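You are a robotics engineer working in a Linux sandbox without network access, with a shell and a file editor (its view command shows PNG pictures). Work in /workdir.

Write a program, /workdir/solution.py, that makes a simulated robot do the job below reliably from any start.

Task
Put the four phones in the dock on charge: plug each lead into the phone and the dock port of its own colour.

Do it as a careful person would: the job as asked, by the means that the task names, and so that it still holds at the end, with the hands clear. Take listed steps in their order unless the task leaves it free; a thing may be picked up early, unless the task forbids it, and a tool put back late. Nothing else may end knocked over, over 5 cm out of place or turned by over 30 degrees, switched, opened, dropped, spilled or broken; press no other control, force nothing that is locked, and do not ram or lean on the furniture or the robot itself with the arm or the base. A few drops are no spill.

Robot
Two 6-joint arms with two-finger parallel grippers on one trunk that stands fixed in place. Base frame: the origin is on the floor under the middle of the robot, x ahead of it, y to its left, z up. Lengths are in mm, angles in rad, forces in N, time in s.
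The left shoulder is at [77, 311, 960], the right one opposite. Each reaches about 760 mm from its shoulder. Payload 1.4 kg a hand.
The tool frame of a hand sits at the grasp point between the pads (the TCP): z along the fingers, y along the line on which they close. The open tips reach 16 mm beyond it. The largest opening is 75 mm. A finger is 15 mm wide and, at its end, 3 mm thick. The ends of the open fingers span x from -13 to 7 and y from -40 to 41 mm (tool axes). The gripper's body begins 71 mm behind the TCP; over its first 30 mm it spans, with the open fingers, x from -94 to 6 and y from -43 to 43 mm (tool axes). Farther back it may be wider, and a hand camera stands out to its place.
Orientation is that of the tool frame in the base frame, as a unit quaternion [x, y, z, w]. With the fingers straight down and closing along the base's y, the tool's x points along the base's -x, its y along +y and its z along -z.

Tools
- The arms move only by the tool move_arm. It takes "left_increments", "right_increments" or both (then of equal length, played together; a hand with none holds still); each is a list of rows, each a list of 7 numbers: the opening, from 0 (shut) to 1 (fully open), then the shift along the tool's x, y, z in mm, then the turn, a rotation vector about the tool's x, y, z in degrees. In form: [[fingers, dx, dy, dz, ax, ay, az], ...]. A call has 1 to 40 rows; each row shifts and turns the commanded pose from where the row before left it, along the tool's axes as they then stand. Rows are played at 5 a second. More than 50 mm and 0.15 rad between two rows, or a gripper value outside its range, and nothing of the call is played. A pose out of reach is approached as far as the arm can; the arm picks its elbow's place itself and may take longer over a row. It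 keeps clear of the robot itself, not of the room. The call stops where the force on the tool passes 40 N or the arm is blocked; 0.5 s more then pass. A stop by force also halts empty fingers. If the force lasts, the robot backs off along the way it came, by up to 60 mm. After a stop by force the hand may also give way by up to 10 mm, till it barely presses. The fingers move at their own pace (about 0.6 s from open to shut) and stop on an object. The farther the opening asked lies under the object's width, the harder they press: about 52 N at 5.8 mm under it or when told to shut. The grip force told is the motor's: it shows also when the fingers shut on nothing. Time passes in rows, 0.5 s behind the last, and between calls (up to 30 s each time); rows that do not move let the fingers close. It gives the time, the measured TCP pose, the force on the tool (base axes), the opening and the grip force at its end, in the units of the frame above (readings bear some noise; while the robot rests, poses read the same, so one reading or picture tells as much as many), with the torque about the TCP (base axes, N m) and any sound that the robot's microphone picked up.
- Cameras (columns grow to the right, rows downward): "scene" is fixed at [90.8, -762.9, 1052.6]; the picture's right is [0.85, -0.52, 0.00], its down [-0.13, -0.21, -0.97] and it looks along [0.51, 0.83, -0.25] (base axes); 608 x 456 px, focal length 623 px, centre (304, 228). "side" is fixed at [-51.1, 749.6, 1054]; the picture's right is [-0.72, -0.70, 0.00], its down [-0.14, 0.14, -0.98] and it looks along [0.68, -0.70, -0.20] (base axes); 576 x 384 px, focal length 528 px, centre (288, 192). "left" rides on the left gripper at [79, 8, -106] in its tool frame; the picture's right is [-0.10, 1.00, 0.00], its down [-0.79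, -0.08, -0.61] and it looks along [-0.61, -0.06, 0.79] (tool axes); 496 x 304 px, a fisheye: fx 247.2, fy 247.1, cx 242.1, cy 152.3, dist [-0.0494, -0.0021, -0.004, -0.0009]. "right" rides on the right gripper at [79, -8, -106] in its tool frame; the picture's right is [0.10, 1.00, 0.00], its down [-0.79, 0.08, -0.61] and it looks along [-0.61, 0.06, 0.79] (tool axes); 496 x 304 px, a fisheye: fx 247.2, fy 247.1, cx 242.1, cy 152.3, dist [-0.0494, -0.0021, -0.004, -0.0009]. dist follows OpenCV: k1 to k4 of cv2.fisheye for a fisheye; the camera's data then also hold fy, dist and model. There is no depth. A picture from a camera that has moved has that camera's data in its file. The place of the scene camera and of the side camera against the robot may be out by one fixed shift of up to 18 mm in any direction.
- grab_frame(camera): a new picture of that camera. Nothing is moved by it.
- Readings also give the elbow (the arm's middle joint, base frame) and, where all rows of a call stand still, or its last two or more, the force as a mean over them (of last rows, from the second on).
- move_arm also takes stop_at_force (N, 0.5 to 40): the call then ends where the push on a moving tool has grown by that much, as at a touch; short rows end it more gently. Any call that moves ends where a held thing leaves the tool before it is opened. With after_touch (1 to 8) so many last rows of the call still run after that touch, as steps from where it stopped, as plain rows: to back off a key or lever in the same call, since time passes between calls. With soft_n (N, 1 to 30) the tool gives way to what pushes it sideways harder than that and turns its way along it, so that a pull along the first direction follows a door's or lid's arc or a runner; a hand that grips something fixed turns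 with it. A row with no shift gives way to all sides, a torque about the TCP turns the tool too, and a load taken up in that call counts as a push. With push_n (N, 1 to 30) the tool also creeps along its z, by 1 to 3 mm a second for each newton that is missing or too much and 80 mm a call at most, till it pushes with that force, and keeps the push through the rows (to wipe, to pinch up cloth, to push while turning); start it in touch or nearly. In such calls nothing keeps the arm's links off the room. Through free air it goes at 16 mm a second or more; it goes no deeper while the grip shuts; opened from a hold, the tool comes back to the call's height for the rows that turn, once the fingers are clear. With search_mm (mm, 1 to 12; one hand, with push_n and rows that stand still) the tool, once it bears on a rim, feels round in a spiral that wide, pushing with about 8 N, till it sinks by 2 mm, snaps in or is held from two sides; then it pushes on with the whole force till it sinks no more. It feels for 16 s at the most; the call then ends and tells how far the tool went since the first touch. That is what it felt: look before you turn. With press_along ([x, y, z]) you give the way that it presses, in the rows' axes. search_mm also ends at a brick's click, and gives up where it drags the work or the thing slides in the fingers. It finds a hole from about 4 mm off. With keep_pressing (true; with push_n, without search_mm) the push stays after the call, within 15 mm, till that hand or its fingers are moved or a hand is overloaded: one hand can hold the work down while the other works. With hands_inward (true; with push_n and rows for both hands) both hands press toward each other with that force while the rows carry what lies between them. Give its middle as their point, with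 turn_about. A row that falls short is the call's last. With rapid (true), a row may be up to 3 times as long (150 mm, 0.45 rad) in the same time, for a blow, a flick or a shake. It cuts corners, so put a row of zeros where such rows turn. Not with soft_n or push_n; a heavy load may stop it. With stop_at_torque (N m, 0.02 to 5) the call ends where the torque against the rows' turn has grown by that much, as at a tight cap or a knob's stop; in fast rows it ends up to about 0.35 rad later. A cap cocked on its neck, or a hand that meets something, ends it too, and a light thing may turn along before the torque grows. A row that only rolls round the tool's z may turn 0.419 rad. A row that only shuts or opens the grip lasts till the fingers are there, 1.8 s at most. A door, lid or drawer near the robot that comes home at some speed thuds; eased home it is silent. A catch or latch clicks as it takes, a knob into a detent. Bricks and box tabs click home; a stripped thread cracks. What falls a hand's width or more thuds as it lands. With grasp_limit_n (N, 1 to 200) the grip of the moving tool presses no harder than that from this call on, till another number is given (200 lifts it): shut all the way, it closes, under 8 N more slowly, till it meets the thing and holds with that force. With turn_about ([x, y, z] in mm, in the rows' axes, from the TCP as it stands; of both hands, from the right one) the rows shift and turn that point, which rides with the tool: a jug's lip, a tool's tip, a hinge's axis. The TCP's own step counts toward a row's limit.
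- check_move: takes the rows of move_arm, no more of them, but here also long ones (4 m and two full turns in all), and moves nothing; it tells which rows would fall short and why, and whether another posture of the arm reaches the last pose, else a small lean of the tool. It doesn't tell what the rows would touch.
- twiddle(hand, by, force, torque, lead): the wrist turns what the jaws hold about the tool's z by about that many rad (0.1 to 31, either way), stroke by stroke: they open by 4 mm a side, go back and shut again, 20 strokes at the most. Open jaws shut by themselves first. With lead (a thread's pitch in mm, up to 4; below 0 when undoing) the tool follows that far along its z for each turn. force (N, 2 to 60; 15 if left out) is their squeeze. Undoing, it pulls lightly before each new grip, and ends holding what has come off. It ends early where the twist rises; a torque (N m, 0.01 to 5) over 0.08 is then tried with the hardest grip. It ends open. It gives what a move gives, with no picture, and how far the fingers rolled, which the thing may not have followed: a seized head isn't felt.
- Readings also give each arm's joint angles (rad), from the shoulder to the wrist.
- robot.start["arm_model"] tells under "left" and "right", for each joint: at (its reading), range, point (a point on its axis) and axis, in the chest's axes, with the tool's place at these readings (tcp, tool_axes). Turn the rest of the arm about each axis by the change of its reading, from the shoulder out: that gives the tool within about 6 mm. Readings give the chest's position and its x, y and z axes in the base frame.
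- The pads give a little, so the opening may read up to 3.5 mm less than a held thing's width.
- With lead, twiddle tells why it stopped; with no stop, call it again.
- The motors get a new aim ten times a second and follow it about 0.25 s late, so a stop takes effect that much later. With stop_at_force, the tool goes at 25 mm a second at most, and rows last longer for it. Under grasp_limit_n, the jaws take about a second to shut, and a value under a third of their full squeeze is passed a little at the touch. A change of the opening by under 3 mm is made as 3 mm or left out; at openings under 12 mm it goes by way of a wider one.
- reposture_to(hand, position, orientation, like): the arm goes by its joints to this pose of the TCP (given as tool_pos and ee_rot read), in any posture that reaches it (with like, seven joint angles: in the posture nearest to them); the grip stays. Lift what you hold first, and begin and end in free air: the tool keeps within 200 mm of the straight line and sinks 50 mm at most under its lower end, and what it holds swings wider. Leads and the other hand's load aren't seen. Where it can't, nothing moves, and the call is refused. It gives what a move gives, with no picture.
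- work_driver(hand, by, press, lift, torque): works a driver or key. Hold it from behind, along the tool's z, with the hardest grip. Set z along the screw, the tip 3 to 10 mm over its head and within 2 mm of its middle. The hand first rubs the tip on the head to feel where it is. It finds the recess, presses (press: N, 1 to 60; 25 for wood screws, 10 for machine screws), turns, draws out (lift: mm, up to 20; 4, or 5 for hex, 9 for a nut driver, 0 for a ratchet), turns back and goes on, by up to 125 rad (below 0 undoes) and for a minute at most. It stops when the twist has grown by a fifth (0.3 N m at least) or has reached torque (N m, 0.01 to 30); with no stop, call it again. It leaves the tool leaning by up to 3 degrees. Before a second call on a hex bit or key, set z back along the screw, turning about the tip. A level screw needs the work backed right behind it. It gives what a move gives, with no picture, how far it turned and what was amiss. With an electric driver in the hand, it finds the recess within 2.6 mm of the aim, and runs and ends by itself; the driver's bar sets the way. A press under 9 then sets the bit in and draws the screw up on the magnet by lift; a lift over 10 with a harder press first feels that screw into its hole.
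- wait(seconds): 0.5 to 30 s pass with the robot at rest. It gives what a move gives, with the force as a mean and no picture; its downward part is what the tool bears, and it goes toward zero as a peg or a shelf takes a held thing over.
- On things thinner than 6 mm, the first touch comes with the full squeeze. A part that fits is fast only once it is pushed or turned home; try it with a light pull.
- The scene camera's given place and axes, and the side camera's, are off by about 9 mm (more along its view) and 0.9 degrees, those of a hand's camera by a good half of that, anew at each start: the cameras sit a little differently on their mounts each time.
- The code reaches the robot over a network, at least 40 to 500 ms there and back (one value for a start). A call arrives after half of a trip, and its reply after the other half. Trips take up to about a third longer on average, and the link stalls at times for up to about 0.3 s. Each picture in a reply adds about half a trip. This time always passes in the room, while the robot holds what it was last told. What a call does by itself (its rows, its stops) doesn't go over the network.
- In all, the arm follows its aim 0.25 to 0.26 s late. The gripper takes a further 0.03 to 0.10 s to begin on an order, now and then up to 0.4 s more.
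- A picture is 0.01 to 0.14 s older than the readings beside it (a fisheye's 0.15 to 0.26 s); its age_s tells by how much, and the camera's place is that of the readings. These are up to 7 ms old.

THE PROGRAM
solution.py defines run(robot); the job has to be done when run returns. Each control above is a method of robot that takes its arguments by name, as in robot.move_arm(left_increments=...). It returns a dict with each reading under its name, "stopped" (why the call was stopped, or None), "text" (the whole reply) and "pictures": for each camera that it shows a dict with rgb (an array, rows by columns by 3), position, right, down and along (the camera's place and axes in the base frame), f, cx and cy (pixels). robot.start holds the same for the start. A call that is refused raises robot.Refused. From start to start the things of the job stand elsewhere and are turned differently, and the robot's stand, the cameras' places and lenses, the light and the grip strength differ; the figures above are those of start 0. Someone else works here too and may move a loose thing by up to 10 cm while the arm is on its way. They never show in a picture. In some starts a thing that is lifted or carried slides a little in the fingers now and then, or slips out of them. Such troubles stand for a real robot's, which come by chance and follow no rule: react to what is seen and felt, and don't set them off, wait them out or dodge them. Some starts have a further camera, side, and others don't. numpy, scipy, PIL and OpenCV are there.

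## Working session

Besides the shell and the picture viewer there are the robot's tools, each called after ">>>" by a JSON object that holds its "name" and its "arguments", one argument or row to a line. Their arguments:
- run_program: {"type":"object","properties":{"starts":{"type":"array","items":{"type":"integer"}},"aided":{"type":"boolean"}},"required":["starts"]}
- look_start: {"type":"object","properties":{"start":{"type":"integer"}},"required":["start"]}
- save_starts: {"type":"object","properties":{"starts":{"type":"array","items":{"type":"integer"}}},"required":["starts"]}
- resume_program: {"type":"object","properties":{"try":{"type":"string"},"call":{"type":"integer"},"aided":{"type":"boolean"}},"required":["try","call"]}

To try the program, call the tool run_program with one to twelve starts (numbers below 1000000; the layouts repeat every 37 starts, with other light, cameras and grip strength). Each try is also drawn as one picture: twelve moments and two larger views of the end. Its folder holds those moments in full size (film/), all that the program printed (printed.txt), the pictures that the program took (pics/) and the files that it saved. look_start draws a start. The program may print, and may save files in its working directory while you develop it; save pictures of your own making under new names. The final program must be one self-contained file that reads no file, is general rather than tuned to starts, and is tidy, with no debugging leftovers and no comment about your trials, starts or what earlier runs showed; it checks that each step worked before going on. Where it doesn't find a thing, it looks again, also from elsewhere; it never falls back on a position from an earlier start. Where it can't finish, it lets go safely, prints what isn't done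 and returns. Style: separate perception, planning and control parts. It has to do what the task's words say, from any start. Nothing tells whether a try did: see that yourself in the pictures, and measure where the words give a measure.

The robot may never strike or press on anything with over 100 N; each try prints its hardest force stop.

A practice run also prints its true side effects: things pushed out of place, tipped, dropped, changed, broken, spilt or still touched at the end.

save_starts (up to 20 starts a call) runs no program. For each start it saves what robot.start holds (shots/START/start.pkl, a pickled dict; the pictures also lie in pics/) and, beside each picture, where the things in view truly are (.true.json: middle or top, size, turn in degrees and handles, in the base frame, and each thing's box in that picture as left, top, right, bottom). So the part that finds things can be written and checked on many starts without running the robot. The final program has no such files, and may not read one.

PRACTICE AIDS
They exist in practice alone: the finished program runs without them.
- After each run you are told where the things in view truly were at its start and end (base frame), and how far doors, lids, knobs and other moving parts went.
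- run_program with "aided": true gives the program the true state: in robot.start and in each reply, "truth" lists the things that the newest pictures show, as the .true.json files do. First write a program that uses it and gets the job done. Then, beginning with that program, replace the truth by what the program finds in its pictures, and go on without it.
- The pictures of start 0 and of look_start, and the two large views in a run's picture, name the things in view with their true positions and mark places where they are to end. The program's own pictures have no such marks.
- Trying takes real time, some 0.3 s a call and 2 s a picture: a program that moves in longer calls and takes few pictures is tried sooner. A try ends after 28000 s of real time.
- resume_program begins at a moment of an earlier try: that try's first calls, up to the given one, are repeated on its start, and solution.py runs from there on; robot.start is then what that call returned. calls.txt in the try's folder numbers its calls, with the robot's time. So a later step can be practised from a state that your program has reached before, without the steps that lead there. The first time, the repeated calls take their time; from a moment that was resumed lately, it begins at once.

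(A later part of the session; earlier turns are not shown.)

```bash
cd /workdir && cat src/d_planning.py
```

```text
# ======================================================================================
# Planning
# ======================================================================================

# The joints' friction reads as a great force in an arm that is nearly straight; it stretches so far only at need.
EASY_ELBOW_BEND, LEAST_ELBOW_BEND = 0.62, 0.3
TRAVEL_HEIGHT = 105.0
HOVER_HEIGHT = 28.0
SHOVE_HEIGHT, SLIDE_HEIGHT = 3.0, 12.0
DRAG_HEIGHTS = (22.0, 42.0, 72.0)
# The cord of a lifted plug hangs down this far behind its front. To lay it down, that point is so far short of the port and so high.
HANGING_ARM = 68.0
LAYING_CURVE = ((250, 320), (250, 295), (190, 260), (125, 205), (75, 130))
CORD_WIDTH, CORD_OPENING = 4.0, 16.0
# The fingers must lean back far enough to clear the dock's front when the plug is home.
GRIP_TILTS = {WIDE: (30, 26, 23), SLIM: (30, 24, 18, 12)}
# Other leans fit into tighter places, but serve only to shift the plug.
SHIFT_TILTS, SHIFT_ROLLS = (18, 30, 6, -8, 40), (0, 9, -9, 17, -17)
# The bench's edge runs straight across before the robot; things are set down no farther than this before the dock's middle.
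BENCH_MARGIN = 78.0

# A way to go on with a lying plug: take it to plug it in, or move it by its body, by a pinch on its
# cord or by a hook in the cord's bend. It holds the hand's pose on the bench, its opening and, for a move, the poses after that.
PLUG_IN, SHIFT, PULL, HOOK = "plug in", "shift", "pull", "hook"
Grip = namedtuple("Grip", "kind plug hand opening way", defaults=(None,))


def route(start, end):
    """Hand poses that lead up, across and down from one pose to another."""
    if np.linalg.norm(start[:2, 3] - end[:2, 3]) < 30:
        return [end]
    return [at_height(pose, TRAVEL_HEIGHT) for pose in (start, end) if pose[2, 3] < TRAVEL_HEIGHT - 5] + [end]


@functools.lru_cache(maxsize=None)
def hand_hull(opening):
    """Points on the outside of the fingers and of the camera, in the hand frame."""
    points = [(72, 0, -122) + 26 * unit(np.array(way, float)) for way in itertools.product((-1, 0, 1), repeat=3)]
    for depth in np.arange(0, 75, 3.0):
        far, thick = (np.interp(depth, -FINGER_SECTIONS[:, 0], FINGER_SECTIONS[:, k]) for k in (1, 2))
        points += [(share * far, side * (opening / 2 + out * thick), -depth) for side in (1, -1)
                   for share, out in ((0, 0), (0, 0.5), (0, 1), (0.25, 1), (0.5, 1), (0.75, 0.5), (1, 0), (0.5, 0))]
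    return np.array(points)


def plug_hull(shape, pose):
    """Points on the outside of a plug."""
    body = itertools.product((-shape.length, 0), (shape.width / 2, -shape.width / 2), (shape.height / 2, -shape.height / 2))
    tip = itertools.product((shape.tip,), (shape.width / 3, -shape.width / 3), (2, -2))
    return carry(pose, [*body, *tip])


def loaded_hull(shape, held, opening):
    """Points on the outside of the hand and of the plug in it."""
    return np.vstack([hand_hull(opening), plug_hull(shape, held)])


def sweep(hands, points):
    """Where points of the hand get to on a way through these poses."""
    moves = [(start, untwist(invert(start) @ end)) for start, end in zip(hands, hands[1:])]
    return np.vstack([carry(start @ twist(share * move), points) for start, move in moves for share in np.linspace(0, 1, 20)])


def clearance(points, boxes):
    """The least distance of points from boxes and from the room under them."""
    gaps = [np.maximum(0, np.maximum(np.r_[low[:2], -np.inf] - points, points - high)) for low, high in boxes]
    return min((np.linalg.norm(gap, axis=-1).min() for gap in gaps), default=np.inf)


def is_crowded(bench, paint, site, width, opening):
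    """Whether other cord lies where the fingers come down and close on a thing of this width."""
    zone = np.array([[x, side * y, 0] for x in range(-3, 13, 2) for y in np.arange(width / 2, opening / 2 + 4) for side in (1, -1)])
    shown = bench.at(carry(site, zone))
    shown[np.abs(zone[:, 1]) < width / 2 + 5, paint] = 0
    return (shown * (shown > 0.2)).sum(axis=1).mean() > 0.03


def touches_other_lead(plug):
    """Whether another lead shows close around a plug, which may then lie askew on that cord."""
    _, length, width, _, tip = plug.shape
    around = list(itertools.product(np.arange(-length - 6, tip + 7), np.arange(-width / 2 - 6, width / 2 + 7), [0]))
    shown = np.delete(plug.bench.at(carry(plug.pose, around)), plug.paint, axis=1)
    return shown[shown > 0.2].sum() > 15


def grip_site(pose, shape):
    """Where the fingertips' corner takes a plug: low, just ahead of its rear."""
    return flat(pose @ level(4 - shape.length, 0, 0), pose[2, 3] - shape.height / 2)


def holding(shape, tilt):
    """The pose of a plug in a hand that took it as planned."""
    return invert(hand_at(grip_site(np.eye(4), shape), tilt))


def before_port(port, shape, gap):
    """The pose of a plug whose tip is this far from its port."""
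    return shifted(port, (-shape.tip - gap, 0, 0))


def port_approach(shape, port, tilt, gap):
    """The pose of a hand that holds a plug as planned, this far before its port."""
    return before_port(port, shape, gap) @ invert(holding(shape, tilt))


def serves(arm, shape, port):
    """Whether an arm reaches far enough to push a plug home."""
    return arm.spans(shifted(port @ invert(holding(shape, GRIP_TILTS[shape][0])), 5 * X_AXIS))


def plan_room(arms):
    """How far the dock has to go back for the hands to fit between it and the robot; arms are given by slot."""
    fitting = {}
    for distance in (0, 10, 20, 30):
        hands = [(arm, port_approach(WIDE, port_pose(slot, WIDE), GRIP_TILTS[WIDE][0], gap - distance))
                 for slot, arm in enumerate(arms) for gap in (5, 16)]
        fitting[distance] = sum(arm.can_reach(*route(arm.hand, hand)) for arm, hand in hands)
        if fitting[distance] == len(hands):
            break
    return max(fitting, key=fitting.get)


def plan_grip(arm, plug, port, fussy):
    """A grip on a lying plug that serves to plug it into its port, or None."""
    if fussy and touches_other_lead(plug):
        return None
    site = flat(grip_site(plug.pose, plug.shape))
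    openings = [opening for opening in (plug.shape.width + 14, plug.shape.width + 9)
                if not (fussy and is_crowded(plug.bench, plug.paint, site, plug.shape.width, opening))]
    for gap, tilt in itertools.product((10, 4), GRIP_TILTS[plug.shape]):
        hand = hand_at(site, tilt)
        fitting = [opening for opening in openings if clearance(carry(hand, hand_hull(opening)), arm.dock.boxes()) > 2.5]
        if fitting and arm.spans(port @ invert(holding(plug.shape, tilt))) \
                and arm.can_reach(*route(arm.hand, hand), *route(hand, port_approach(plug.shape, port, tilt, gap))):
            return Grip(PLUG_IN, plug, hand, fitting[0])
    return None


def follow_plug(arm, grip, plug):
    """The same grip on its plug as that is seen now; None if the plug is far from where the grip was planned."""
    if plug is None or apart(plug.pose, grip.plug.pose) > 10 or abs(heading(invert(plug.pose) @ grip.plug.pose)) > 15:
        return None
    hand = flat(plug.pose) @ invert(flat(grip.plug.pose)) @ grip.hand
    if clearance(carry(hand, hand_hull(grip.opening)), arm.dock.boxes()) < 1 or not arm.can_reach(hand):
        return None
    return grip._replace(plug=plug, hand=hand)


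def tight_hands(arm, plug, sites, width, opening, fussy):
    """A few hand poses on the bench, at these sites, that keep clear of the dock; the roomy and plain ones first."""
    hull, options = hand_hull(opening), []
    for index, site in enumerate(sites):
        if fussy and is_crowded(plug.bench, plug.paint, site, width, opening):
            continue
        for tilt, roll in itertools.product(SHIFT_TILTS, SHIFT_ROLLS):
            hand = hand_at(site, tilt, roll)
            hand = shifted(hand, -carry(hand, hull)[:, 2].min() * Z_AXIS)
            room = clearance(carry(hand, hull), arm.dock.boxes())
            if room > 2.5:
                options.append((index / len(sites) + abs(roll) / 9 + (tilt > 30) - min(room, 6.5) / 2, hand))
    hands = (hand for _, hand in sorted(options, key=lambda option: option[0]) if arm.spans(shifted(hand, 10 * X_AXIS)))
    return itertools.islice((hand for hand in itertools.islice(hands, 25) if arm.can_reach(*route(arm.hand, hand))), 3)


def retaking(shape, spot):
    return spot @ invert(holding(shape, GRIP_TILTS[shape][1]))


def is_over_bench(arm, hand):
    return (arm.calibration.dock[:3, :3] @ hand[:3, 3])[0] > -BENCH_MARGIN


def is_easy(arm, shape, spot):
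    """Whether a plug that lies here can be taken for plugging in with room and reach to spare."""
    hand = retaking(shape, spot)
    return is_over_bench(arm, hand) and clearance(carry(hand, hand_hull(shape.width + 9)), arm.dock.boxes()) > 8 \
        and arm.spans(shifted(hand, 25 * X_AXIS))


def low_way(arm, hand, end, hull, heights):
    """Hand poses that lead past the dock to an end pose, at the first of these heights that serves; or None."""
    boxes = arm.dock.boxes()
    margin = min(2, clearance(carry(hand, hull), boxes) - 0.5)
    step = end[:3, 3] - hand[:3, 3]
    for height, turns in itertools.product(heights, ([], [shifted(hand, min(0, step[0]) * X_AXIS)], [shifted(hand, step * Y_AXIS)])):
        way = [at_height(pose, end[2, 3] + height) for pose in (hand, *turns, end)] + [end]
        if clearance(sweep([hand] + way, hull), boxes) > margin:
            return way if arm.can_reach(*way) else None
    return None


def way_to_spot(arm, taker, shape, hand, end, spot, hull, heights):
    """A low way to an end pose; None unless the plug is then easy for the taker to take at its spot."""
    way = is_over_bench(arm, end) and is_easy(taker, shape, spot) and low_way(arm, hand, end, hull, heights)
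    return way if way and (taker is not arm or arm.can_reach(*way, shifted(retaking(shape, spot), -8 * X_AXIS))) else None


def free_steps(plug, others, fussy):
    """Shifts along the bench, the shortest first, that take a plug neither across nor onto its
    lead's other end and, if fussy, not onto other leads."""
    zone = carry(plug.pose, [[x, y, 0] for x in range(-30, 10, 3) for y in range(-18, 19, 3)])
    strands = np.array([carry(other.pose, -x * X_AXIS) for other in others for x in range(-10, 130, 5)]).reshape(-1, 1, 3)
    steps = [np.array([x, y, 0.0]) for x in range(-195, 31, 15) for y in range(-90, 91, 15) if np.hypot(x, y) > 20]
    for step in sorted(steps, key=np.linalg.norm):
        covered = np.vstack([zone + step, middle_of(plug) + np.outer(np.linspace(0, 1, 40), step)])
        if np.all(np.linalg.norm((strands - covered)[..., :2], axis=-1) > 4) \
                and not (fussy and np.delete(plug.bench.at(zone + step), plug.paint, axis=1).sum(axis=1).mean() > 0.02):
            yield step


def plan_shift(arm, taker, plug, others, fussy):
    """A grip on a plug's body, from either end, and a way to a spot where it is easier to take; or None.

    A plug that lies too near the dock is shoved away from it so low that the fingers push its neighbours aside.
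    """
    shape, opening = plug.shape, plug.shape.width + 9
    lying = flat(plug.pose, shape.height / 2)
    sites = [flat(lying @ level(x, 0, 0, turn)) for x, turn in ((4 - shape.length, 0), (-12, 0), (-4, 180), (12 - shape.length, 180))]
    shoves = [] if is_easy(arm, shape, lying) else [(x, y * np.sign(lying[1, 3]), 0) for x in (0, -20, -40) for y in range(10, 36, 5)]
    steps = [(step, SHOVE_HEIGHT) for step in shoves] + [(step, SLIDE_HEIGHT) for step in free_steps(plug, others, fussy)]
    for hand in tight_hands(arm, plug, sites, shape.width, opening, fussy):
        held = invert(hand) @ lying
        for limit, (step, height) in itertools.product((55, 25), steps):
            spot = level(*lying[:3, 3] + step, np.clip(heading(lying), -limit, limit))
            way = way_to_spot(arm, taker, shape, hand, spot @ invert(held), spot, loaded_hull(shape, held, opening), [height])
            if way:
                return Grip(SHIFT, plug, hand, opening, way)
    return None


def plan_draw(arm, taker, plug, others, fussy, kind):
    """A pinch on a plug's cord or a hook in its bend, and a way that draws the plug to where it is easier to take; or None."""
    lying = flat(plug.pose, plug.shape.height / 2)
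    cord = plug.bench.follow_cord(plug.paint, plug.pose, plug.shape)
    if kind == PULL:
        sites = [site for site in cord[2:18:2] if abs(heading(invert(lying) @ site)) < 40]
        width, opening, height, slack = CORD_WIDTH, CORD_OPENING, SLIDE_HEIGHT, 20
    else:
        sites, width, opening, height, slack = hook_sites(arm, lying, cord), 0, 0, 0, 35
    steps = [step for step in free_steps(plug, others, fussy) if unit(step) @ lying[:3, 0] < -0.65]
    for hand in tight_hands(arm, plug, sites, width, opening, fussy):
        for step in steps:
            end = shifted(hand, step + slack * unit(step))
            way = way_to_spot(arm, taker, plug.shape, hand, end, shifted(lying, step), hand_hull(opening), [height])
            if way:
                return Grip(kind, plug, hand, opening, way)
    return None


def hook_sites(arm, lying, cord):
    """Sites just inside the bend of the cord that leads from a lying plug; none if it does not turn back."""
    points = carry(invert(lying), [site[:3, 3] for site in cord])
    bend = points[points[:, 0] < points[:, 0].min() + 6]
    if points[-1, 0] < bend[:, 0].max() + 10:
        return []
    inside = carry(lying, bend.mean(axis=0) + 14 * X_AXIS)
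    return [level(*inside[:2], 0, yaw) for yaw in (heading(lying), bearing(arm.shoulder, inside))]


def plan_lift(arm, plug):
    """A pinch on the bend of a lead, and a way that lifts all of it off the bench and lays it down farther out; or None."""
    ahead = flat(plug.pose)[:3, 0]
    bend = min(plug.bench.follow_cord(plug.paint, plug.pose, plug.shape), key=lambda site: site[:3, 3] @ ahead)
    for hand in tight_hands(arm, plug, [bend, bend @ level(0, 0, 0, 180)], CORD_WIDTH, CORD_OPENING, False):
        rise = [shifted(hand, along * ahead + height * Z_AXIS) for along, height in ((0, 0), (15, 60), (65, 140), (125, 200))]
        for back, out in ((40, 120), (0, 120), (0, 90)):
            step = (-back, arm.sign * out, 0) @ arm.calibration.dock[:3, :3]
            way = rise[1:] + [shifted(pose, step) for pose in reversed(rise)]
            if (not back or is_over_bench(arm, way[-1])) and arm.can_reach(*route(arm.hand, hand), *way):
                return Grip(PULL, plug, hand, CORD_OPENING, way)
    return None


def run_under_dock(plugs):
    """How far under the dock's side the cords behind these lying plugs run, at the most, and at which x.

    The dock hides what it stands on, so the cords are first taken to lie as they usually do, and only then as they show.
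    """
    usual = [carry(plug.pose, (-length, side * np.interp(length, *CORD_BULGE), 0))
             for plug in plugs for length in range(26, 146, 4) for side in (1, -1)]
    shown = [site[:3, 3] for plug in plugs for site in plug.bench.follow_cord(plug.paint, plug.pose, plug.shape)]
    depths = [max(((DOCK_HALF_WIDTH - abs(y), x) for x, y, _ in strands if 0 < x < DOCK_DEPTH), default=(-np.inf, 0))
              for strands in (usual, shown)]
    return depths[0] if depths[0][0] > -CORD_WIDTH else max(depths)


def plan_comb(arm, slot, shape):
    """Hand poses that run shut fingers along the cord of a plugged plug, so that the lead's
    other end comes out beside the dock; or None."""
    port_y = port_pose(slot, shape)[1, 3]
    side = np.sign(port_y)
    boxes = DOCK_BOXES + arm.dock.plug_boxes(cord=4) + arm.dock.plug_boxes(cord=45, but=(slot, shape))
    for x, tilt in itertools.product((-46, -52, -58, -64), (30, 23)):
        way = [hand_pose(point, 0, tilt) for point in
               ((x, port_y - side * 30, 0), (x, side * (DOCK_HALF_WIDTH + 35), 0), (20, port_y + side * 300, 0))]
        if clearance(sweep(way, hand_hull(0)), boxes) > 3 and arm.can_reach(*route(arm.hand, way[0]), *way[1:]):
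            return way
    return None


def plan_rest(arm, shape, held, port, tethered):
    """Hand poses that lay the held plug down where it is easy to take again, or else close by.

    Its cord is to lie slack along the dock's front: one that hangs over the bench's edge would tip the plug.
    """
    hand, hull, side = arm.hand, loaded_hull(shape, held, shape.width + 10), np.sign(port[1, 3])
    steps = sorted(itertools.product((0, -15, -30), side * np.arange(-45, 241, 15)), key=np.linalg.norm)
    spots = [shifted(at_height(hand @ held, shape.height / 2), (x, y, 0)) for x, y in steps]
    if hand[0, 3] < 20 and abs(hand[1, 3]) < DOCK_HALF_WIDTH + 60:
        places = [(x, y, np.sign(y) * yaw) for y in (90, 120, 150, -90) for x in (-50, -38, -20, 0) for yaw in (55, 70)]
        if not tethered:
            places[:0] = itertools.product((-50, -60, -70), (0, 30), (-105, -90))
        spots[:0] = [level(x, port[1, 3] + side * y, shape.height / 2, side * yaw) for x, y, yaw in places]
    ways = (way_to_spot(arm, arm, shape, hand, at_height(spot @ invert(held), 0), spot, hull,
                        (max(hand[2, 3], SLIDE_HEIGHT), DRAG_HEIGHTS[-1])) for spot in spots)
    return next(filter(None, ways), [at_height(hand, SLIDE_HEIGHT), at_height(hand, 0)])


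def port_views(sign, port_y):
    """Hand poses from which the camera looks steeply down on a plugged plug."""
    return [hand_pose((x, port_y + sign * y, z), 0, tilt) for x, y, z, tilt in ((-10, 0, 115, -15), (-10, 30, 115, -5), (-20, -20, 130, -15))]


def survey_poses(port_y, tethered):
    """Hand poses from which to look for a lead, the likeliest first."""
    sign = np.sign(port_y)
    front = [(-20, port_y + sign * 30, 140, -15), (-20, sign * 240, 140, -15), (-70, port_y - sign * 40, 170, -15)]
    side = [(35, sign * 280, 150, 0), (110, sign * 235, 150, 10), (110, sign * 340, 150, 10), (0, sign * 400, 170, -10),
            (190, sign * 190, 150, 20), (190, sign * 300, 170, 20), (110, sign * 440, 170, 10)]
    near = [(-100, sign * 300, 150, 0), (-120, port_y, 150, 0), (-90, sign * 430, 170, 0)]
    views = front + side + near[:2] if tethered else side[:3] + front[:2] + near[:1] + side[3:] + near[1:]
    return [hand_pose((x, y, z), 0, tilt) for x, y, z, tilt in views]


def drag_way(pose, goal, sign, height, yaw, swing):
    """Poses of a plug, low over the bench, from where it lay around the dock's corner to a goal.

    Swinging wide of the corner keeps the lead's other plug clear of it.
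    """
    way = [at_height(pose, height)]
    lane = sign * (DOCK_HALF_WIDTH + 65)
    x, y = pose[:2, 3]
    if x > -5:
        way += [level(min(x, max(x - 30, DOCK_DEPTH + 40)), sign * max(sign * y, sign * lane), height, yaw),
                level(goal[0, 3] - swing, lane, height, yaw / 2), level(goal[0, 3] - swing, goal[1, 3], height)]
    return way + [at_height(goal, height), goal]


def hanging_way(arm, plug, held, port):
    """Poses of a held plug that lift its whole lead off the bench and lay it down straight along
    the dock's front, towards a port; or None."""
    side = np.sign(port[1, 3])
    slant = min(15, bearing((abs(port[1, 3]), 0), (DOCK_HALF_WIDTH, 20)))
    lane = level(-40, port[1, 3], 0, -side * (90 + slant))
    way = [at_height(plug, LAYING_CURVE[-1][1])]
    for short, height in LAYING_CURVE:
        # High up, the wrist has to turn less and to lean back.
        poses = (frame(origin=carry(lane, (-short, 0, height))) @ twist([0, 0, 0, 0, -lean, 0])
                 @ level(0, 0, 0, heading(lane) + side * turn) @ level(HANGING_ARM, 0, 0)
                 for turn, lean in sorted(itertools.product(range(0, 46, 5), repeat=2), key=sum))
        way.append(next((pose for pose in poses if arm.spans(shifted(pose @ invert(held), 15 * Z_AXIS), EASY_ELBOW_BEND)), None))
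    return way if all(pose is not None for pose in way) else None


def plan_carry(arm, shape, held, port, tethered):
    """Hand poses that bring the held plug near its port, to where the plain front of the dock is
    behind it as the camera sees it.

    A lead that is still loose hangs from the hand, or else is dragged low. A tethered plug goes high over the other leads.
    """
    hull, plug, side = loaded_hull(shape, held, shape.width), arm.hand @ held, np.sign(port[1, 3])
    asides = ([(0, side * y, 0) for y in (41, -41)] if shape is WIDE else [(0, 0, -18)]) + [(0, 0, 55)]
    yaws, swings = (np.clip(heading(plug), -30, 30), 0), (30, 15, 0) if plug[0, 3] > -5 else (0,)
    stops = {(aside, gap): shifted(before_port(port, shape, gap), aside) for aside in asides for gap in (14, 9, 5)}
    laying, heights = (None, DRAG_HEIGHTS[::-1]) if tethered else (hanging_way(arm, plug, held, port), DRAG_HEIGHTS)
    hanging_ways = (laying + [level(*stop[:2, 3], max(stop[2, 3], DRAG_HEIGHTS[-1]), -side * 30), stop] for stop in stops.values() if laying)
    drag_ways = (drag_way(plug, stops[aside, gap], side, height, yaw, swing)
                 for aside, height, gap, yaw, swing in itertools.product(asides, heights, (14, 9, 5), yaws, swings))
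    for poses in itertools.chain(hanging_ways, drag_ways):
        way = [pose @ invert(held) for pose in poses]
        onward = way + [before_port(port, shape, 5) @ invert(held)]
        if clearance(sweep(onward, hull), arm.dock.boxes()) > 2 and clearance(sweep(way, hull), arm.dock.plug_boxes(cord=45)) > 7 \
                and arm.can_reach(*onward):
            return way
    raise Trouble("there is no way to the port")


def can_plug_in(arm, shape, held, port):
    """Whether the hand can bring a plug home as it holds it."""
    way = [before_port(port, shape, 5) @ invert(held), port @ invert(held)]
    return clearance(carry(way[1], hand_hull(shape.width)), DOCK_BOXES) > 0 and arm.can_reach(*way)


def hold_poses(arm, port_y):
    """Hand poses that press a rail of the dock down without being in the other hand's way."""
    poses = []
    for y in sorted((y for y in RAILS_Y if arm.sign * (y - port_y) > 120), key=lambda y: abs(abs(y - port_y) - 170)):
        yaw = bearing(arm.shoulder, (70, y))
        poses += [hand_pose((x, y, RAIL_TOP), turn, tilt) for x, turn, tilt in ((70, 0, 10), (70, yaw, 22), (50, yaw, 35), (40, yaw, 45))]
    return poses
```

```bash
cd /workdir && cat src/e_control.py
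```

```text
# ======================================================================================
# Control
# ======================================================================================

HOLD_FORCE = 23.0
# Force and pitch of the pushes on a plug, one after another; the last ones rock a plug that jams.
STRAIGHT_PUSHES = ((6, 0), (10, 0), (13, 0), (15, 0), (17, 0), (19, 0), (21, 0))
ROCKING_PUSHES = ((20, 4), (20, -4), (22, 8), (22, -8), (23, 0))
# A tip that has not gone on into its port at this force stands on the rim.
ENTRY_FORCE = 17
# A hand that is seen this far beyond home has slid along the plug; one that is only felt so far beyond it drives the dock away.
SLIP_LIMIT, GIVE_LIMIT = 4.0, 12.0
AIM_OFFSETS = ((0, -0.3), (0, -1.5), (0, 1.2), (1.5, -0.3), (-1.5, -0.3))
# A hand that touches the bench lies about this much higher than the camera makes it.
TOUCH_HEIGHT = 1.0
# How much less than its width the opening reads on a plug.
PAD_GIVE = 1.2
# How far the fingertips give way for each newton across them, unseen by the motors.
HAND_GIVE = 0.3
# How far a hand that carries the dock by its wall goes before the dock follows.
PINCH_GIVE = 10.0
# An arm that falls short of its way by no more than this goes on.
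SHORTFALL_LIMIT = 14.0


class Arm:
    """One arm with its gripper and camera, moved by true hand poses in the dock frame."""

    def __init__(self, robot, side, dock):
        self.robot, self.side, self.dock = robot, side, dock
        self.sign = 1 if side == "left" else -1
        self.chain = Chain(robot.start, side)
        self.calibration = Calibration(self.chain, level(0, 0, BENCH_HEIGHT))
        self.partner = self.sighting = self.load = self.braced = None
        self.opening, self.adrift = FULL_OPENING, False
        self.note(robot.start)
        self.command = self.read
        self.mount = self.given_mount = invert(self.read) @ Picture(robot.start["pictures"][side]).read_pose

    def note(self, reply):
        tool = frame(Rotation.from_quat(reply[self.side + "_ee_rot"]).as_matrix(), reply[self.side + "_tool_pos"])
        self.read = tool @ frame(origin=TIP_CORNER)
        self.posture = list(reply[self.side + "_joint angles"])
        self.angles = self.chain.inverse(self.read, np.array(self.posture)[Chain.JOINTS])[0]
        self.width = reply[self.side + "_gripper_width"]
        self.force = np.array(reply[self.side + "_force"])

    @property
    def hand(self):
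        return self.calibration.hand(self.angles)

    @property
    def shoulder(self):
        return carry(invert(self.calibration.dock), self.chain.points[0])

    @property
    def camera(self):
        return self.hand @ self.mount

    def reading_for(self, hand):
        return self.chain.forward(self.calibration.angles(hand, self.angles)[0])[0]

    def rows_through(self, readings, speed=None):
        """Rows that ease from pose to pose; without a speed, one long row for each."""
        rows, to_tool, angles = [], frame(origin=-TIP_CORNER), self.chain.inverse(self.command, self.angles)[0]
        for start, end in zip([self.command] + readings, readings):
            move = untwist(invert(start @ to_tool) @ end @ to_tool)
            before, angles = angles, self.chain.inverse(end, angles)[0]
            length = max(np.linalg.norm(move[:3]), 6 * np.linalg.norm(move[3:]), 300 * np.abs(angles - before).max())
            count = 1 + int(8 * length / speed) if speed else 1
            shift = move[:3]
            for share in np.diff(-np.cos(np.linspace(0, np.pi, count + 1)) / 2):
                rows.append([self.opening / FULL_OPENING, *(share * shift).tolist(), *(share * move[3:]).tolist()])
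                shift = shift @ twist([0, 0, 0, *share * move[3:]])[:3, :3]
        return rows

    def play(self, readings, speed=60, rest=2):
        """Send the arm through poses as its motors read them, then let it come to rest."""
        rows = self.rows_through(readings, speed) + [[self.opening / FULL_OPENING] + [0.0] * 6] * rest
        for first in range(0, len(rows), 40):
            before, call = self.read, rows[first:first + 40]
            reply = self.robot.move_arm(**{self.side + "_increments": call})
            self.note(reply)
            self.dock.hear(reply)
            for row in call:
                self.command = self.command @ frame(origin=-TIP_CORNER) @ twist(row[1:]) @ frame(origin=TIP_CORNER)
            moved = untwist(invert(before) @ self.read)
            self.calibration.travel(np.linalg.norm(moved[:3]) + 3 * np.linalg.norm(moved[3:]))
            fell_short = "out of reach" in reply["text"]
            self.adrift |= fell_short
            if reply["stopped"] or (fell_short and apart(self.read, self.command) > SHORTFALL_LIMIT):
                for arm in (self, self.partner) if reply["stopped"] else (self,):
                    arm.note(reply)
                    arm.command, arm.adrift = arm.read, True
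                raise Trouble(f"the {self.side} arm was held up")
        if readings:
            self.command = readings[-1]

    def anchor(self):
        """After a stop the commanded pose is only roughly known: set it anew, in free air."""
        if self.adrift:
            self.command, self.adrift = self.read, False
            tool = self.command @ frame(origin=-TIP_CORNER)
            self.note(self.robot.reposture_to(hand=self.side, position=tool[:3, 3].tolist(), like=self.posture,
                                              orientation=Rotation.from_matrix(tool[:3, :3]).as_quat().tolist()))

    def move(self, *hands, speed=100):
        """Go through poses in free air; part of the lag that is left is allowed for from then on."""
        self.play([self.reading_for(hand) for hand in hands], speed, rest=4)
        self.command = shifted(self.command, (self.read[:3, 3] - self.command[:3, 3]) / 2)

    def rise(self):
        """Lift a low hand straight up, leaning it otherwise on the way if the arm needs that."""
        if self.hand[2, 3] < TRAVEL_HEIGHT - 10:
            tops = [at_height(self.hand, TRAVEL_HEIGHT) @ twist([0, 0, 0, 0, turn, 0]) for turn in (0, 10, -10, 20, -20)]
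            self.move(next(self.within_reach(tops), tops[0]), speed=230)

    def fly(self, hand, opening):
        """Go up, across and down to a pose; the fingers open wide only well above the things."""
        if opening > self.opening + 10:
            self.rise()
        self.opening = opening
        self.move(*route(self.hand, hand), speed=230)

    def spans(self, hand, bend=LEAST_ELBOW_BEND):
        """Whether the joints get to a pose with the elbow still bent and none at its end."""
        angles, miss = self.calibration.angles(hand, self.angles)
        return miss < 0.5 and angles[2] > bend and np.abs(angles[:, None] - self.chain.limits).min() > 0.06

    def can_reach(self, *hands, bend=LEAST_ELBOW_BEND):
        """Whether the arm gets through these poses without meeting the robot itself."""
        if not all(self.spans(hand, bend) for hand in hands):
            return False
        rows = self.rows_through([self.reading_for(hand) for hand in hands])
        return "fall short" not in self.robot.check_move(**{self.side + "_increments": rows})["text"]

    def within_reach(self, hands):
        """Those of these poses that the arm can fly to, first the ones that it gets to with ease."""
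        return (hand for bend in (EASY_ELBOW_BEND, LEAST_ELBOW_BEND) for hand in hands if self.can_reach(*route(self.hand, hand), bend=bend))

    def fly_near(self, hand):
        """Go with open fingers to a high pose, or as near to it as the arm gets with ease."""
        self.rise()
        easy = (self.shoulder + (330, -self.sign * 40, 0) - hand[:3, 3]) * (1, 1, 0)
        for share, lean in sorted(itertools.product(np.arange(0, 1, 0.08), range(0, 31, 3)), key=lambda way: way[0] + way[1] / 40):
            nearer = shifted(hand, share * easy) @ twist([0, 0, 0, 0, -lean, 0])
            if self.spans(shifted(nearer, 20 * X_AXIS), EASY_ELBOW_BEND) and self.can_reach(*route(self.hand, nearer)):
                return self.fly(nearer, FULL_OPENING)
        raise Trouble(f"the {self.side} arm has no way to go")

    def brace(self):
        """Before bearing on something, note the command and by how much the joints trail it."""
        self.braced = self.command, self.chain.inverse(self.command, self.angles)[0] - self.angles

    def press(self, hand, force, point=(0, 0, 0)):
        """Bear with a force at a point of the hand, which is to have this pose under it.

        The joints are springs: each is aimed on by its unloaded lag and by its share of the load.
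        """
        force = self.calibration.dock[:3, :3] @ force
        load = self.chain.forward(self.angles)[1].T @ np.r_[force, np.cross(self.read[:3, :3] @ point, force)]
        aim = self.calibration.angles(hand, self.angles)[0] + self.braced[1] + load / Chain.STIFFNESS
        self.play([self.chain.forward(aim)[0]])

    def ease_off(self, shift):
        """If the arm bears on something, take it back to where it was braced, and on by a shift."""
        if self.braced:
            command, self.braced = self.braced[0], None
            self.calibration.loosen_dock(1.5)
            self.play([shifted(command, self.calibration.dock[:3, :3] @ shift)], speed=50)

    def set_opening(self, opening):
        self.opening, self.load = opening, None
        self.play([], rest=3)

    def settle(self, hand, point=(0, 0, 0), tolerance=(1.0, 1.0, 1.0), tries=5):
        """Work off the joints' lag until a point of the hand is where this pose puts it, or meets something."""
        free = self.force
        for _ in range(tries):
            miss = carry(hand, point) - carry(self.hand, point)
            there = np.all(np.abs(miss) < tolerance) and np.linalg.norm(untwist(invert(hand) @ self.hand)[3:]) < 1.2
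            if there or np.linalg.norm(self.force - free) > 14:
                return
            self.play([self.reading_for(hand) @ invert(self.read) @ self.command], rest=1)

    def photograph(self):
        reply = self.robot.grab_frame(camera=self.side)
        self.dock.hear(reply)
        picture = Picture(reply["pictures"][self.side])
        picture.hide_fingers(invert(self.mount), self.width)
        if self.load is not None:
            picture.hide(carry(invert(self.mount), self.load))
        return picture

    def look(self, play=0.5):
        """Take a picture; if it shows the dock, learn from it where the hand is."""
        self.calibration.loosen(play)
        picture, hand = self.photograph(), self.hand
        self.sighting = fit_dock(picture, hand, self.mount, self.calibration.doubt(self.angles),
                                 self.dock.paints, self.dock.plug_boxes())
        if self.sighting:
            self.calibration.absorb(self.angles, hand @ twist(self.sighting.values), self.sighting.information)
        return picture


def locate_dock(arm):
    """Find the dock and where the camera sits on the hand, and calibrate the arm on both."""
    pictures = []
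    for x, y, z, yaw, tilt in ((330, 90, 200, 0, 15), (330, -20, 220, 0, 20), (380, 120, 200, -10, 25), (300, 200, 240, -15, 10)):
        arm.calibration = Calibration(arm.chain, level(0, 0, BENCH_HEIGHT))
        arm.fly_near(hand_pose((x, arm.sign * y, z), arm.sign * yaw, tilt))
        found = search_dock(arm.photograph(), arm.read @ arm.mount)
        if found is None:
            continue
        arm.calibration = Calibration(arm.chain, found[0])
        mount = None
        while mount is None and len(pictures) < 6:
            arm.fly_near(hand_pose((20 - 15 * len(pictures), arm.sign * (300 + 20 * len(pictures)), 130), 0, 0))
            pictures.append(arm.photograph())
            mount = find_camera_mount(pictures, arm.given_mount)
        if mount is None:
            break
        arm.mount, arm.dock.paints = mount, found[1]
        sightings = 0
        for x, y, z, yaw, tilt in ((-30, 100, 150, 0, 5), (-20, 30, 130, 0, 15), (-10, 60, 105, 20, 25), (-15, 190, 105, -25, 10)):
            arm.fly_near(hand_pose((x, arm.sign * y, z), arm.sign * yaw, tilt))
            arm.look()
            sightings += arm.sighting is not None
        if sightings >= 3 and arm.sighting:
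            return
        pictures = pictures[-1:]
    raise Trouble(f"the {arm.side} camera did not find the dock")


def park(arm):
    """Take the load off the hand, lift it straight up and take it aside."""
    arm.ease_off(2 * X_AXIS)
    aside = hand_pose((20, arm.sign * max(300, arm.sign * arm.shoulder[1]), 150), 0, 5)
    if apart(arm.hand, aside) > 20:
        arm.fly_near(aside)
    arm.anchor()


def slide_dock(arm, start, way, distance, weight=0.0):
    """Take the braced hand along a way till the dock, met at start, has slid so far, pushing no harder than it takes.

    A hand that bears some of the dock's weight keeps its height. Another gives way upwards, since
    bearing down would make the dock stick and then lurch.
    """
    force, lift, gone = 2.0, weight, (arm.hand - start)[:3, 3] @ way
    while gone - HAND_GIVE * force < distance - 2 and force < 30 and (arm.width > 1 or not weight):
        rise = 0 if weight else np.clip(arm.hand[2, 3] - start[2, 3], -4, 10)
        arm.press(shifted(start, (gone + 2) * way + rise * Z_AXIS), force * way + lift * Z_AXIS)
        step = (arm.hand - start)[:3, 3] @ way - gone
        gone += step
        force += 2.0 * (step < 1.5) - 1.0 * (step > 3.5)
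        lift = weight or np.clip(lift + 0.5 * (arm.force[2] + 2), -5, 16)
    arm.ease_off((gone - HAND_GIVE * force) * way)


def push_dock(arm, touching, way, distance):
    """Slide the dock with shut fingers that meet it at this pose."""
    before = shifted(touching, -7 * way)
    if not arm.can_reach(*route(arm.hand, before)):
        raise Trouble("there is no room to push the dock")
    arm.fly(at_height(before, 75), 0)
    sight_dock(arm)
    arm.move(before, speed=60)
    arm.brace()
    slide_dock(arm, touching, way, distance)
    park(arm)


def lift_dock(arm, distance):
    """Take the dock's rear wall by the corner, raise that a little and carry it away from the arm's side."""
    hand = hand_pose((DOCK_DEPTH - 2.5, arm.sign * (DOCK_HALF_WIDTH - 8.5), RAIL_TOP - 3), -arm.sign * 90, 10)
    above, way = shifted(hand, 10 * Z_AXIS), -arm.sign * Y_AXIS
    if not arm.can_reach(*route(arm.hand, hand)):
        raise Trouble("the dock's corner is out of reach")
    arm.fly(shifted(hand, 25 * way + 30 * Z_AXIS), FULL_OPENING)
    arm.opening = 18
    for _ in range(2):
        arm.look()
        arm.move(above)
        arm.settle(above, tolerance=(0.6, 0.6, 1))
    arm.brace()
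    for height, force in ((5, 0), (1, 0), (0, 3), (0, 6)):
        arm.press(shifted(hand, height * Z_AXIS), -force * Z_AXIS)
    try:
        arm.set_opening(0)
        if not 3 < arm.width < 9:
            raise Trouble("the fingers missed the dock's wall")
        hand = arm.hand
        for force in (0, 6, 10, 13, 16, 19, 22):
            arm.press(at_height(hand, arm.hand[2, 3] + 1), force * Z_AXIS)
            if arm.hand[2, 3] - hand[2, 3] > 5 + HAND_GIVE * force:
                break
        slide_dock(arm, at_height(hand, arm.hand[2, 3]), way, distance + PINCH_GIVE, force)
    finally:
        arm.set_opening(18)
    park(arm)


def seat_phones(arm):
    """With open fingers, push the two phones on the arm's side back against the dock's rear wall."""
    touching = hand_pose((-10, arm.sign * RAILS_Y[1], PHONE_PORT_Z - 5), 0, 30)
    before = shifted(touching, -14 * X_AXIS)
    if arm.can_reach(*route(arm.hand, before)):
        arm.fly(at_height(before, 75), FULL_OPENING)
        arm.look()
        arm.move(before, speed=60)
        arm.brace()
        for short, force in ((7, 0), (0, 2), (0, 5), (0, 8)):
            arm.press(shifted(touching, -short * X_AXIS), force * X_AXIS)
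        park(arm)


def touch_bench(arm, hand):
    """Lower the fingertips from a little above this pose till they stand lightly on the bench."""
    above = shifted(hand, 6 * Z_AXIS)
    arm.move(above, speed=60)
    arm.settle(above)
    lag, free = invert(arm.read) @ arm.command, arm.force[2]
    for height in np.arange(2.0, -15, -2.0):
        before = arm.hand[2, 3]
        arm.play([arm.reading_for(shifted(hand, height * Z_AXIS)) @ lag], rest=1)
        behind, sunk, push = arm.hand[2, 3] - height, before - arm.hand[2, 3], arm.force[2] - free
        if (behind > 2.6 and sunk < 1.2) or (behind > 1 and push > 10):
            for relief in arm.hand[2, 3] + np.array([-1.0, 0.0, 1.0]):
                if arm.force[2] - free > 8 and relief > height:
                    arm.play([arm.reading_for(at_height(hand, relief)) @ lag], rest=1)
            return
    raise Trouble("the fingers did not meet the bench")


def pick_up(arm, grip):
    """Take a lying plug from just above it. Returns its pose in the hand."""
    shape, paint, pose = grip.plug.shape, grip.plug.paint, grip.plug.pose
    stance = invert(flat(pose)) @ grip.hand
    hand = flat(pose) @ level(-2.5, 0, 0) @ stance
    for tries_left in (2, 1, 0):
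        touch_bench(arm, hand)
        picture = arm.look()
        pose = at_height(pose, arm.hand[2, 3] - hand[2, 3] - TOUCH_HEIGHT + shape.height / 2)
        refined = refine_plug(picture, arm.camera, shape, paint, pose)
        if refined is not None:
            pose = refined
        elif paint_shown(picture, arm.camera, shape, paint, pose) < 0.5:
            raise Trouble("the plug is not between the fingers")
        hand = flat(pose) @ stance
        miss = (arm.hand[:3, 3] - hand[:3, 3]) @ flat(pose)[:3, :3]
        if (abs(miss[0]) < 2 and abs(miss[1]) < 3) or not tries_left:
            break
        arm.move(shifted(arm.hand, 6 * Z_AXIS), speed=60)
    # The closing pads turn the plug in line with them and draw it to their middle.
    bench = flat(arm.hand, arm.hand[2, 3] - hand[2, 3] - TOUCH_HEIGHT) @ invert(flat(stance))
    held = invert(arm.hand) @ bench @ level(-miss[0], 0, shape.height / 2)
    close_on(arm, shape, held, play=0.9 if grip.kind == PLUG_IN else 6.0)
    return held


def close_on(arm, shape, held, play=0.9):
    """Shut the fingers on a plug; open them again unless they feel its width."""
    opening = arm.opening
    arm.set_opening(0)
    width = arm.width + PAD_GIVE
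    if abs(width - shape.width) > play:
        arm.set_opening(opening)
        raise Trouble(f"the {shape.name} plug measured {width:.1f} mm between the fingers")
    arm.load = plug_hull(shape, held)


def pinch_cord(arm, grip):
    """Take the cord of a lying plug from just above it."""
    site = flat(grip.hand)
    found = BenchMap(arm.look(), arm.camera, arm.dock.boxes(), site[:3, 3], 50).cord_near(grip.plug.paint, site)
    if found is None:
        raise Trouble("the cord is not where it was")
    hand = found @ invert(site) @ grip.hand
    if clearance(carry(hand, hand_hull(grip.opening)), arm.dock.boxes()) < 1:
        raise Trouble("the cord lies too near the dock")
    touch_bench(arm, hand)
    arm.set_opening(0)


def put_down(arm, way):
    """Set down what the fingers hold at the end of a way, and lift them clear of it."""
    try:
        arm.move(*way[:-1])
        touch_bench(arm, way[-1])
    finally:
        arm.set_opening(arm.width + 10)
        arm.move(shifted(arm.hand, HOVER_HEIGHT * Z_AXIS))


def rake(arm, way):
    """From just above the first pose of a way, draw the shut fingertips lightly over the bench."""
    arm.look()
    touch_bench(arm, way[0])
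    lag, rise = invert(arm.read) @ arm.command, (arm.hand[2, 3] - way[0][2, 3]) * Z_AXIS
    arm.play([arm.reading_for(shifted(hand, rise)) @ lag for hand in way[1:]], speed=80)
    arm.move(shifted(arm.hand, HOVER_HEIGHT * Z_AXIS))


def check_hold(arm, shape):
    if arm.width < shape.width - 4:
        raise Trouble("the plug slipped out of the fingers")


def sight_dock(arm):
    """A picture that shows the dock where it is expected."""
    for play in (0.5, 2.0):
        picture = arm.look(play)
        if arm.sighting:
            return picture
    raise Trouble("the dock is not where it was")


def examine_plug(arm, shape, paint, held, port):
    """The pose that a plug has in the hand now, after it was taken as held."""
    check_hold(arm, shape)
    now = find_held_plug(arm.look(), arm.mount, shape, paint, held)
    if now is None:
        raise Trouble("the plug does not show between the fingers")
    if np.linalg.norm(untwist(invert(held) @ now)[3:]) > 15 or not can_plug_in(arm, shape, now, port):
        raise Trouble("the plug has tipped in the fingers")
    arm.load = plug_hull(shape, now)
    return now


def hold_dock(arm, port_y):
    """Press the dock down with shut fingers, so that it stays put while a plug is pushed in."""
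    hand = next(arm.within_reach(hold_poses(arm, port_y)), None)
    if hand is None:
        raise Trouble("the other hand cannot reach the dock to hold it")
    above = shifted(hand, 16 * Z_AXIS)
    arm.fly(above, 0)
    arm.look()
    arm.settle(above, tolerance=(3, 1, 3))
    arm.brace()
    for share in (0, 0.5, 1):
        arm.press(at_height(hand, min(RAIL_TOP, arm.hand[2, 3])), -share * HOLD_FORCE * Z_AXIS)
    if arm.force[2] < HOLD_FORCE / 3:
        raise Trouble("the holding hand does not bear on the dock")


def line_up(arm, shape, held, aim):
    """Bring the tip of the held plug onto the axis of a port, then just before it.

    Returns False if it meets the dock too early, as a plug does that has slid forward in the fingers.
    """
    gap = max(5.0, -carry(arm.hand @ held, shape.tip * X_AXIS)[0])
    arm.move(*(before_port(aim, shape, distance) @ invert(held) for distance in (gap, 5.0)), speed=60)
    sight_dock(arm)
    goal = before_port(aim, shape, 2.0) @ invert(held)
    for _ in range(6):
        arm.settle(goal, carry(held, shape.tip * X_AXIS), (1.0, 0.4, 0.4), tries=3)
        check_hold(arm, shape)
        sight_dock(arm)
        miss = untwist(invert(aim) @ arm.hand @ held @ level(shape.tip + 2.0, 0, 0))
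        if np.all(np.abs(miss) < (1.5, 0.6, 0.7, 1.5, 1.5, 1.5)):
            break
    return miss[0] > -2


def push_in(arm, shape, held, aim, pushes):
    """Creep along a port till the plug's tip meets something, push with growing force till it
    snaps home, then take the force off. Returns whether the tip went into the port."""
    tip, snaps = carry(held, shape.tip * X_AXIS), arm.dock.snaps

    def place():
        return carry(invert(aim) @ arm.hand, tip)

    def depth():
        return place()[0]

    def hand_for(goal, pitch=0, aside=(0, 0)):
        return aim @ twist([0, *aside, 0, pitch, 0]) @ level(goal - shape.tip, 0, 0) @ invert(held)

    for goal in depth() + np.arange(1.5, 7, 1.5):
        arm.brace()
        depths = [depth()]
        arm.settle(hand_for(goal), tip, (0.6, 0.4, 0.4), tries=2)
        if depth() < goal - 1 or depth() > 3:
            break
    calibration, entered, trim = copy.deepcopy(arm.calibration), depth() > 4, np.zeros(3)
    with contextlib.suppress(Trouble):
        for force, pitch in pushes:
            if pitch and depths[-1] > shape.tip - 0.7:
                break
            # The port guides the plug: the hand follows it rather than bear against its sides.
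            aside, push = np.clip(place()[1:], (-1.5, -2.5), (1.5, 0.5)), np.array([force, 0, -2.0 * entered])
            arm.press(hand_for(np.clip(depths[-1], 0, shape.tip) + 1.5, pitch, aside), push + trim, tip)
            if arm.dock.snaps > snaps:
                break
            arm.look(1.5)
            if arm.sighting or depth() > shape.tip + GIVE_LIMIT:
                depths.append(depth())
                if depths[-1] > shape.tip + SLIP_LIMIT:
                    entered &= not arm.sighting
                    break
                entered |= depths[-1] > min(max(depths[1], 0) + 1.2, 4.5)
                if force >= ENTRY_FORCE and not entered:
                    break
            # Make up for what the felt push lacks; a hand that bears upwards would tip the plug and jam it.
            lacking = push + arm.force @ arm.calibration.dock[:3, :3]
            trim = np.clip(trim + 0.6 * (lacking - np.clip(lacking, -1.5, 1.5)), (0, 0, -18), (9, 0, 0))
    if arm.dock.snaps > snaps:
        entered, depths[1:] = True, [shape.tip]
    arm.calibration = calibration
    # The joints' friction leaves the fingers a little high when the load comes off.
    arm.ease_off((depths[-1] - depths[0] if entered else -2, 0, -1))
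    return entered


def insert(arm, shape, paint, held, port):
    """Plug the held plug in, trying again a little aside where it meets the rim."""
    plain_view = arm.hand
    for y, z in AIM_OFFSETS:
        aim = shifted(port, (0, y, z))
        now = examine_plug(arm, shape, paint, held, port)
        if not line_up(arm, shape, now, aim):
            arm.move(before_port(aim, shape, 10) @ invert(now), plain_view, speed=60)
            break
        if push_in(arm, shape, now, aim, STRAIGHT_PUSHES + ROCKING_PUSHES):
            return
        arm.move(before_port(aim, shape, 5) @ invert(now), plain_view, speed=60)
        arm.settle(plain_view, tolerance=(3, 5, 3), tries=2)
    raise Trouble("the plug would not go in")


def grasp_in_port(arm, shape, pose):
    """Take hold of a plug that stands part way in its port. Returns its pose in the hand."""
    held = holding(shape, GRIP_TILTS[shape][-1])
    hand = pose @ invert(held)
    for height in (60, 14):
        arm.fly(shifted(hand, height * Z_AXIS), shape.width + 8)
        arm.look()
    sight_dock(arm)
    arm.move(hand, speed=60)
    arm.settle(hand)
    close_on(arm, shape, held)
    return held
```

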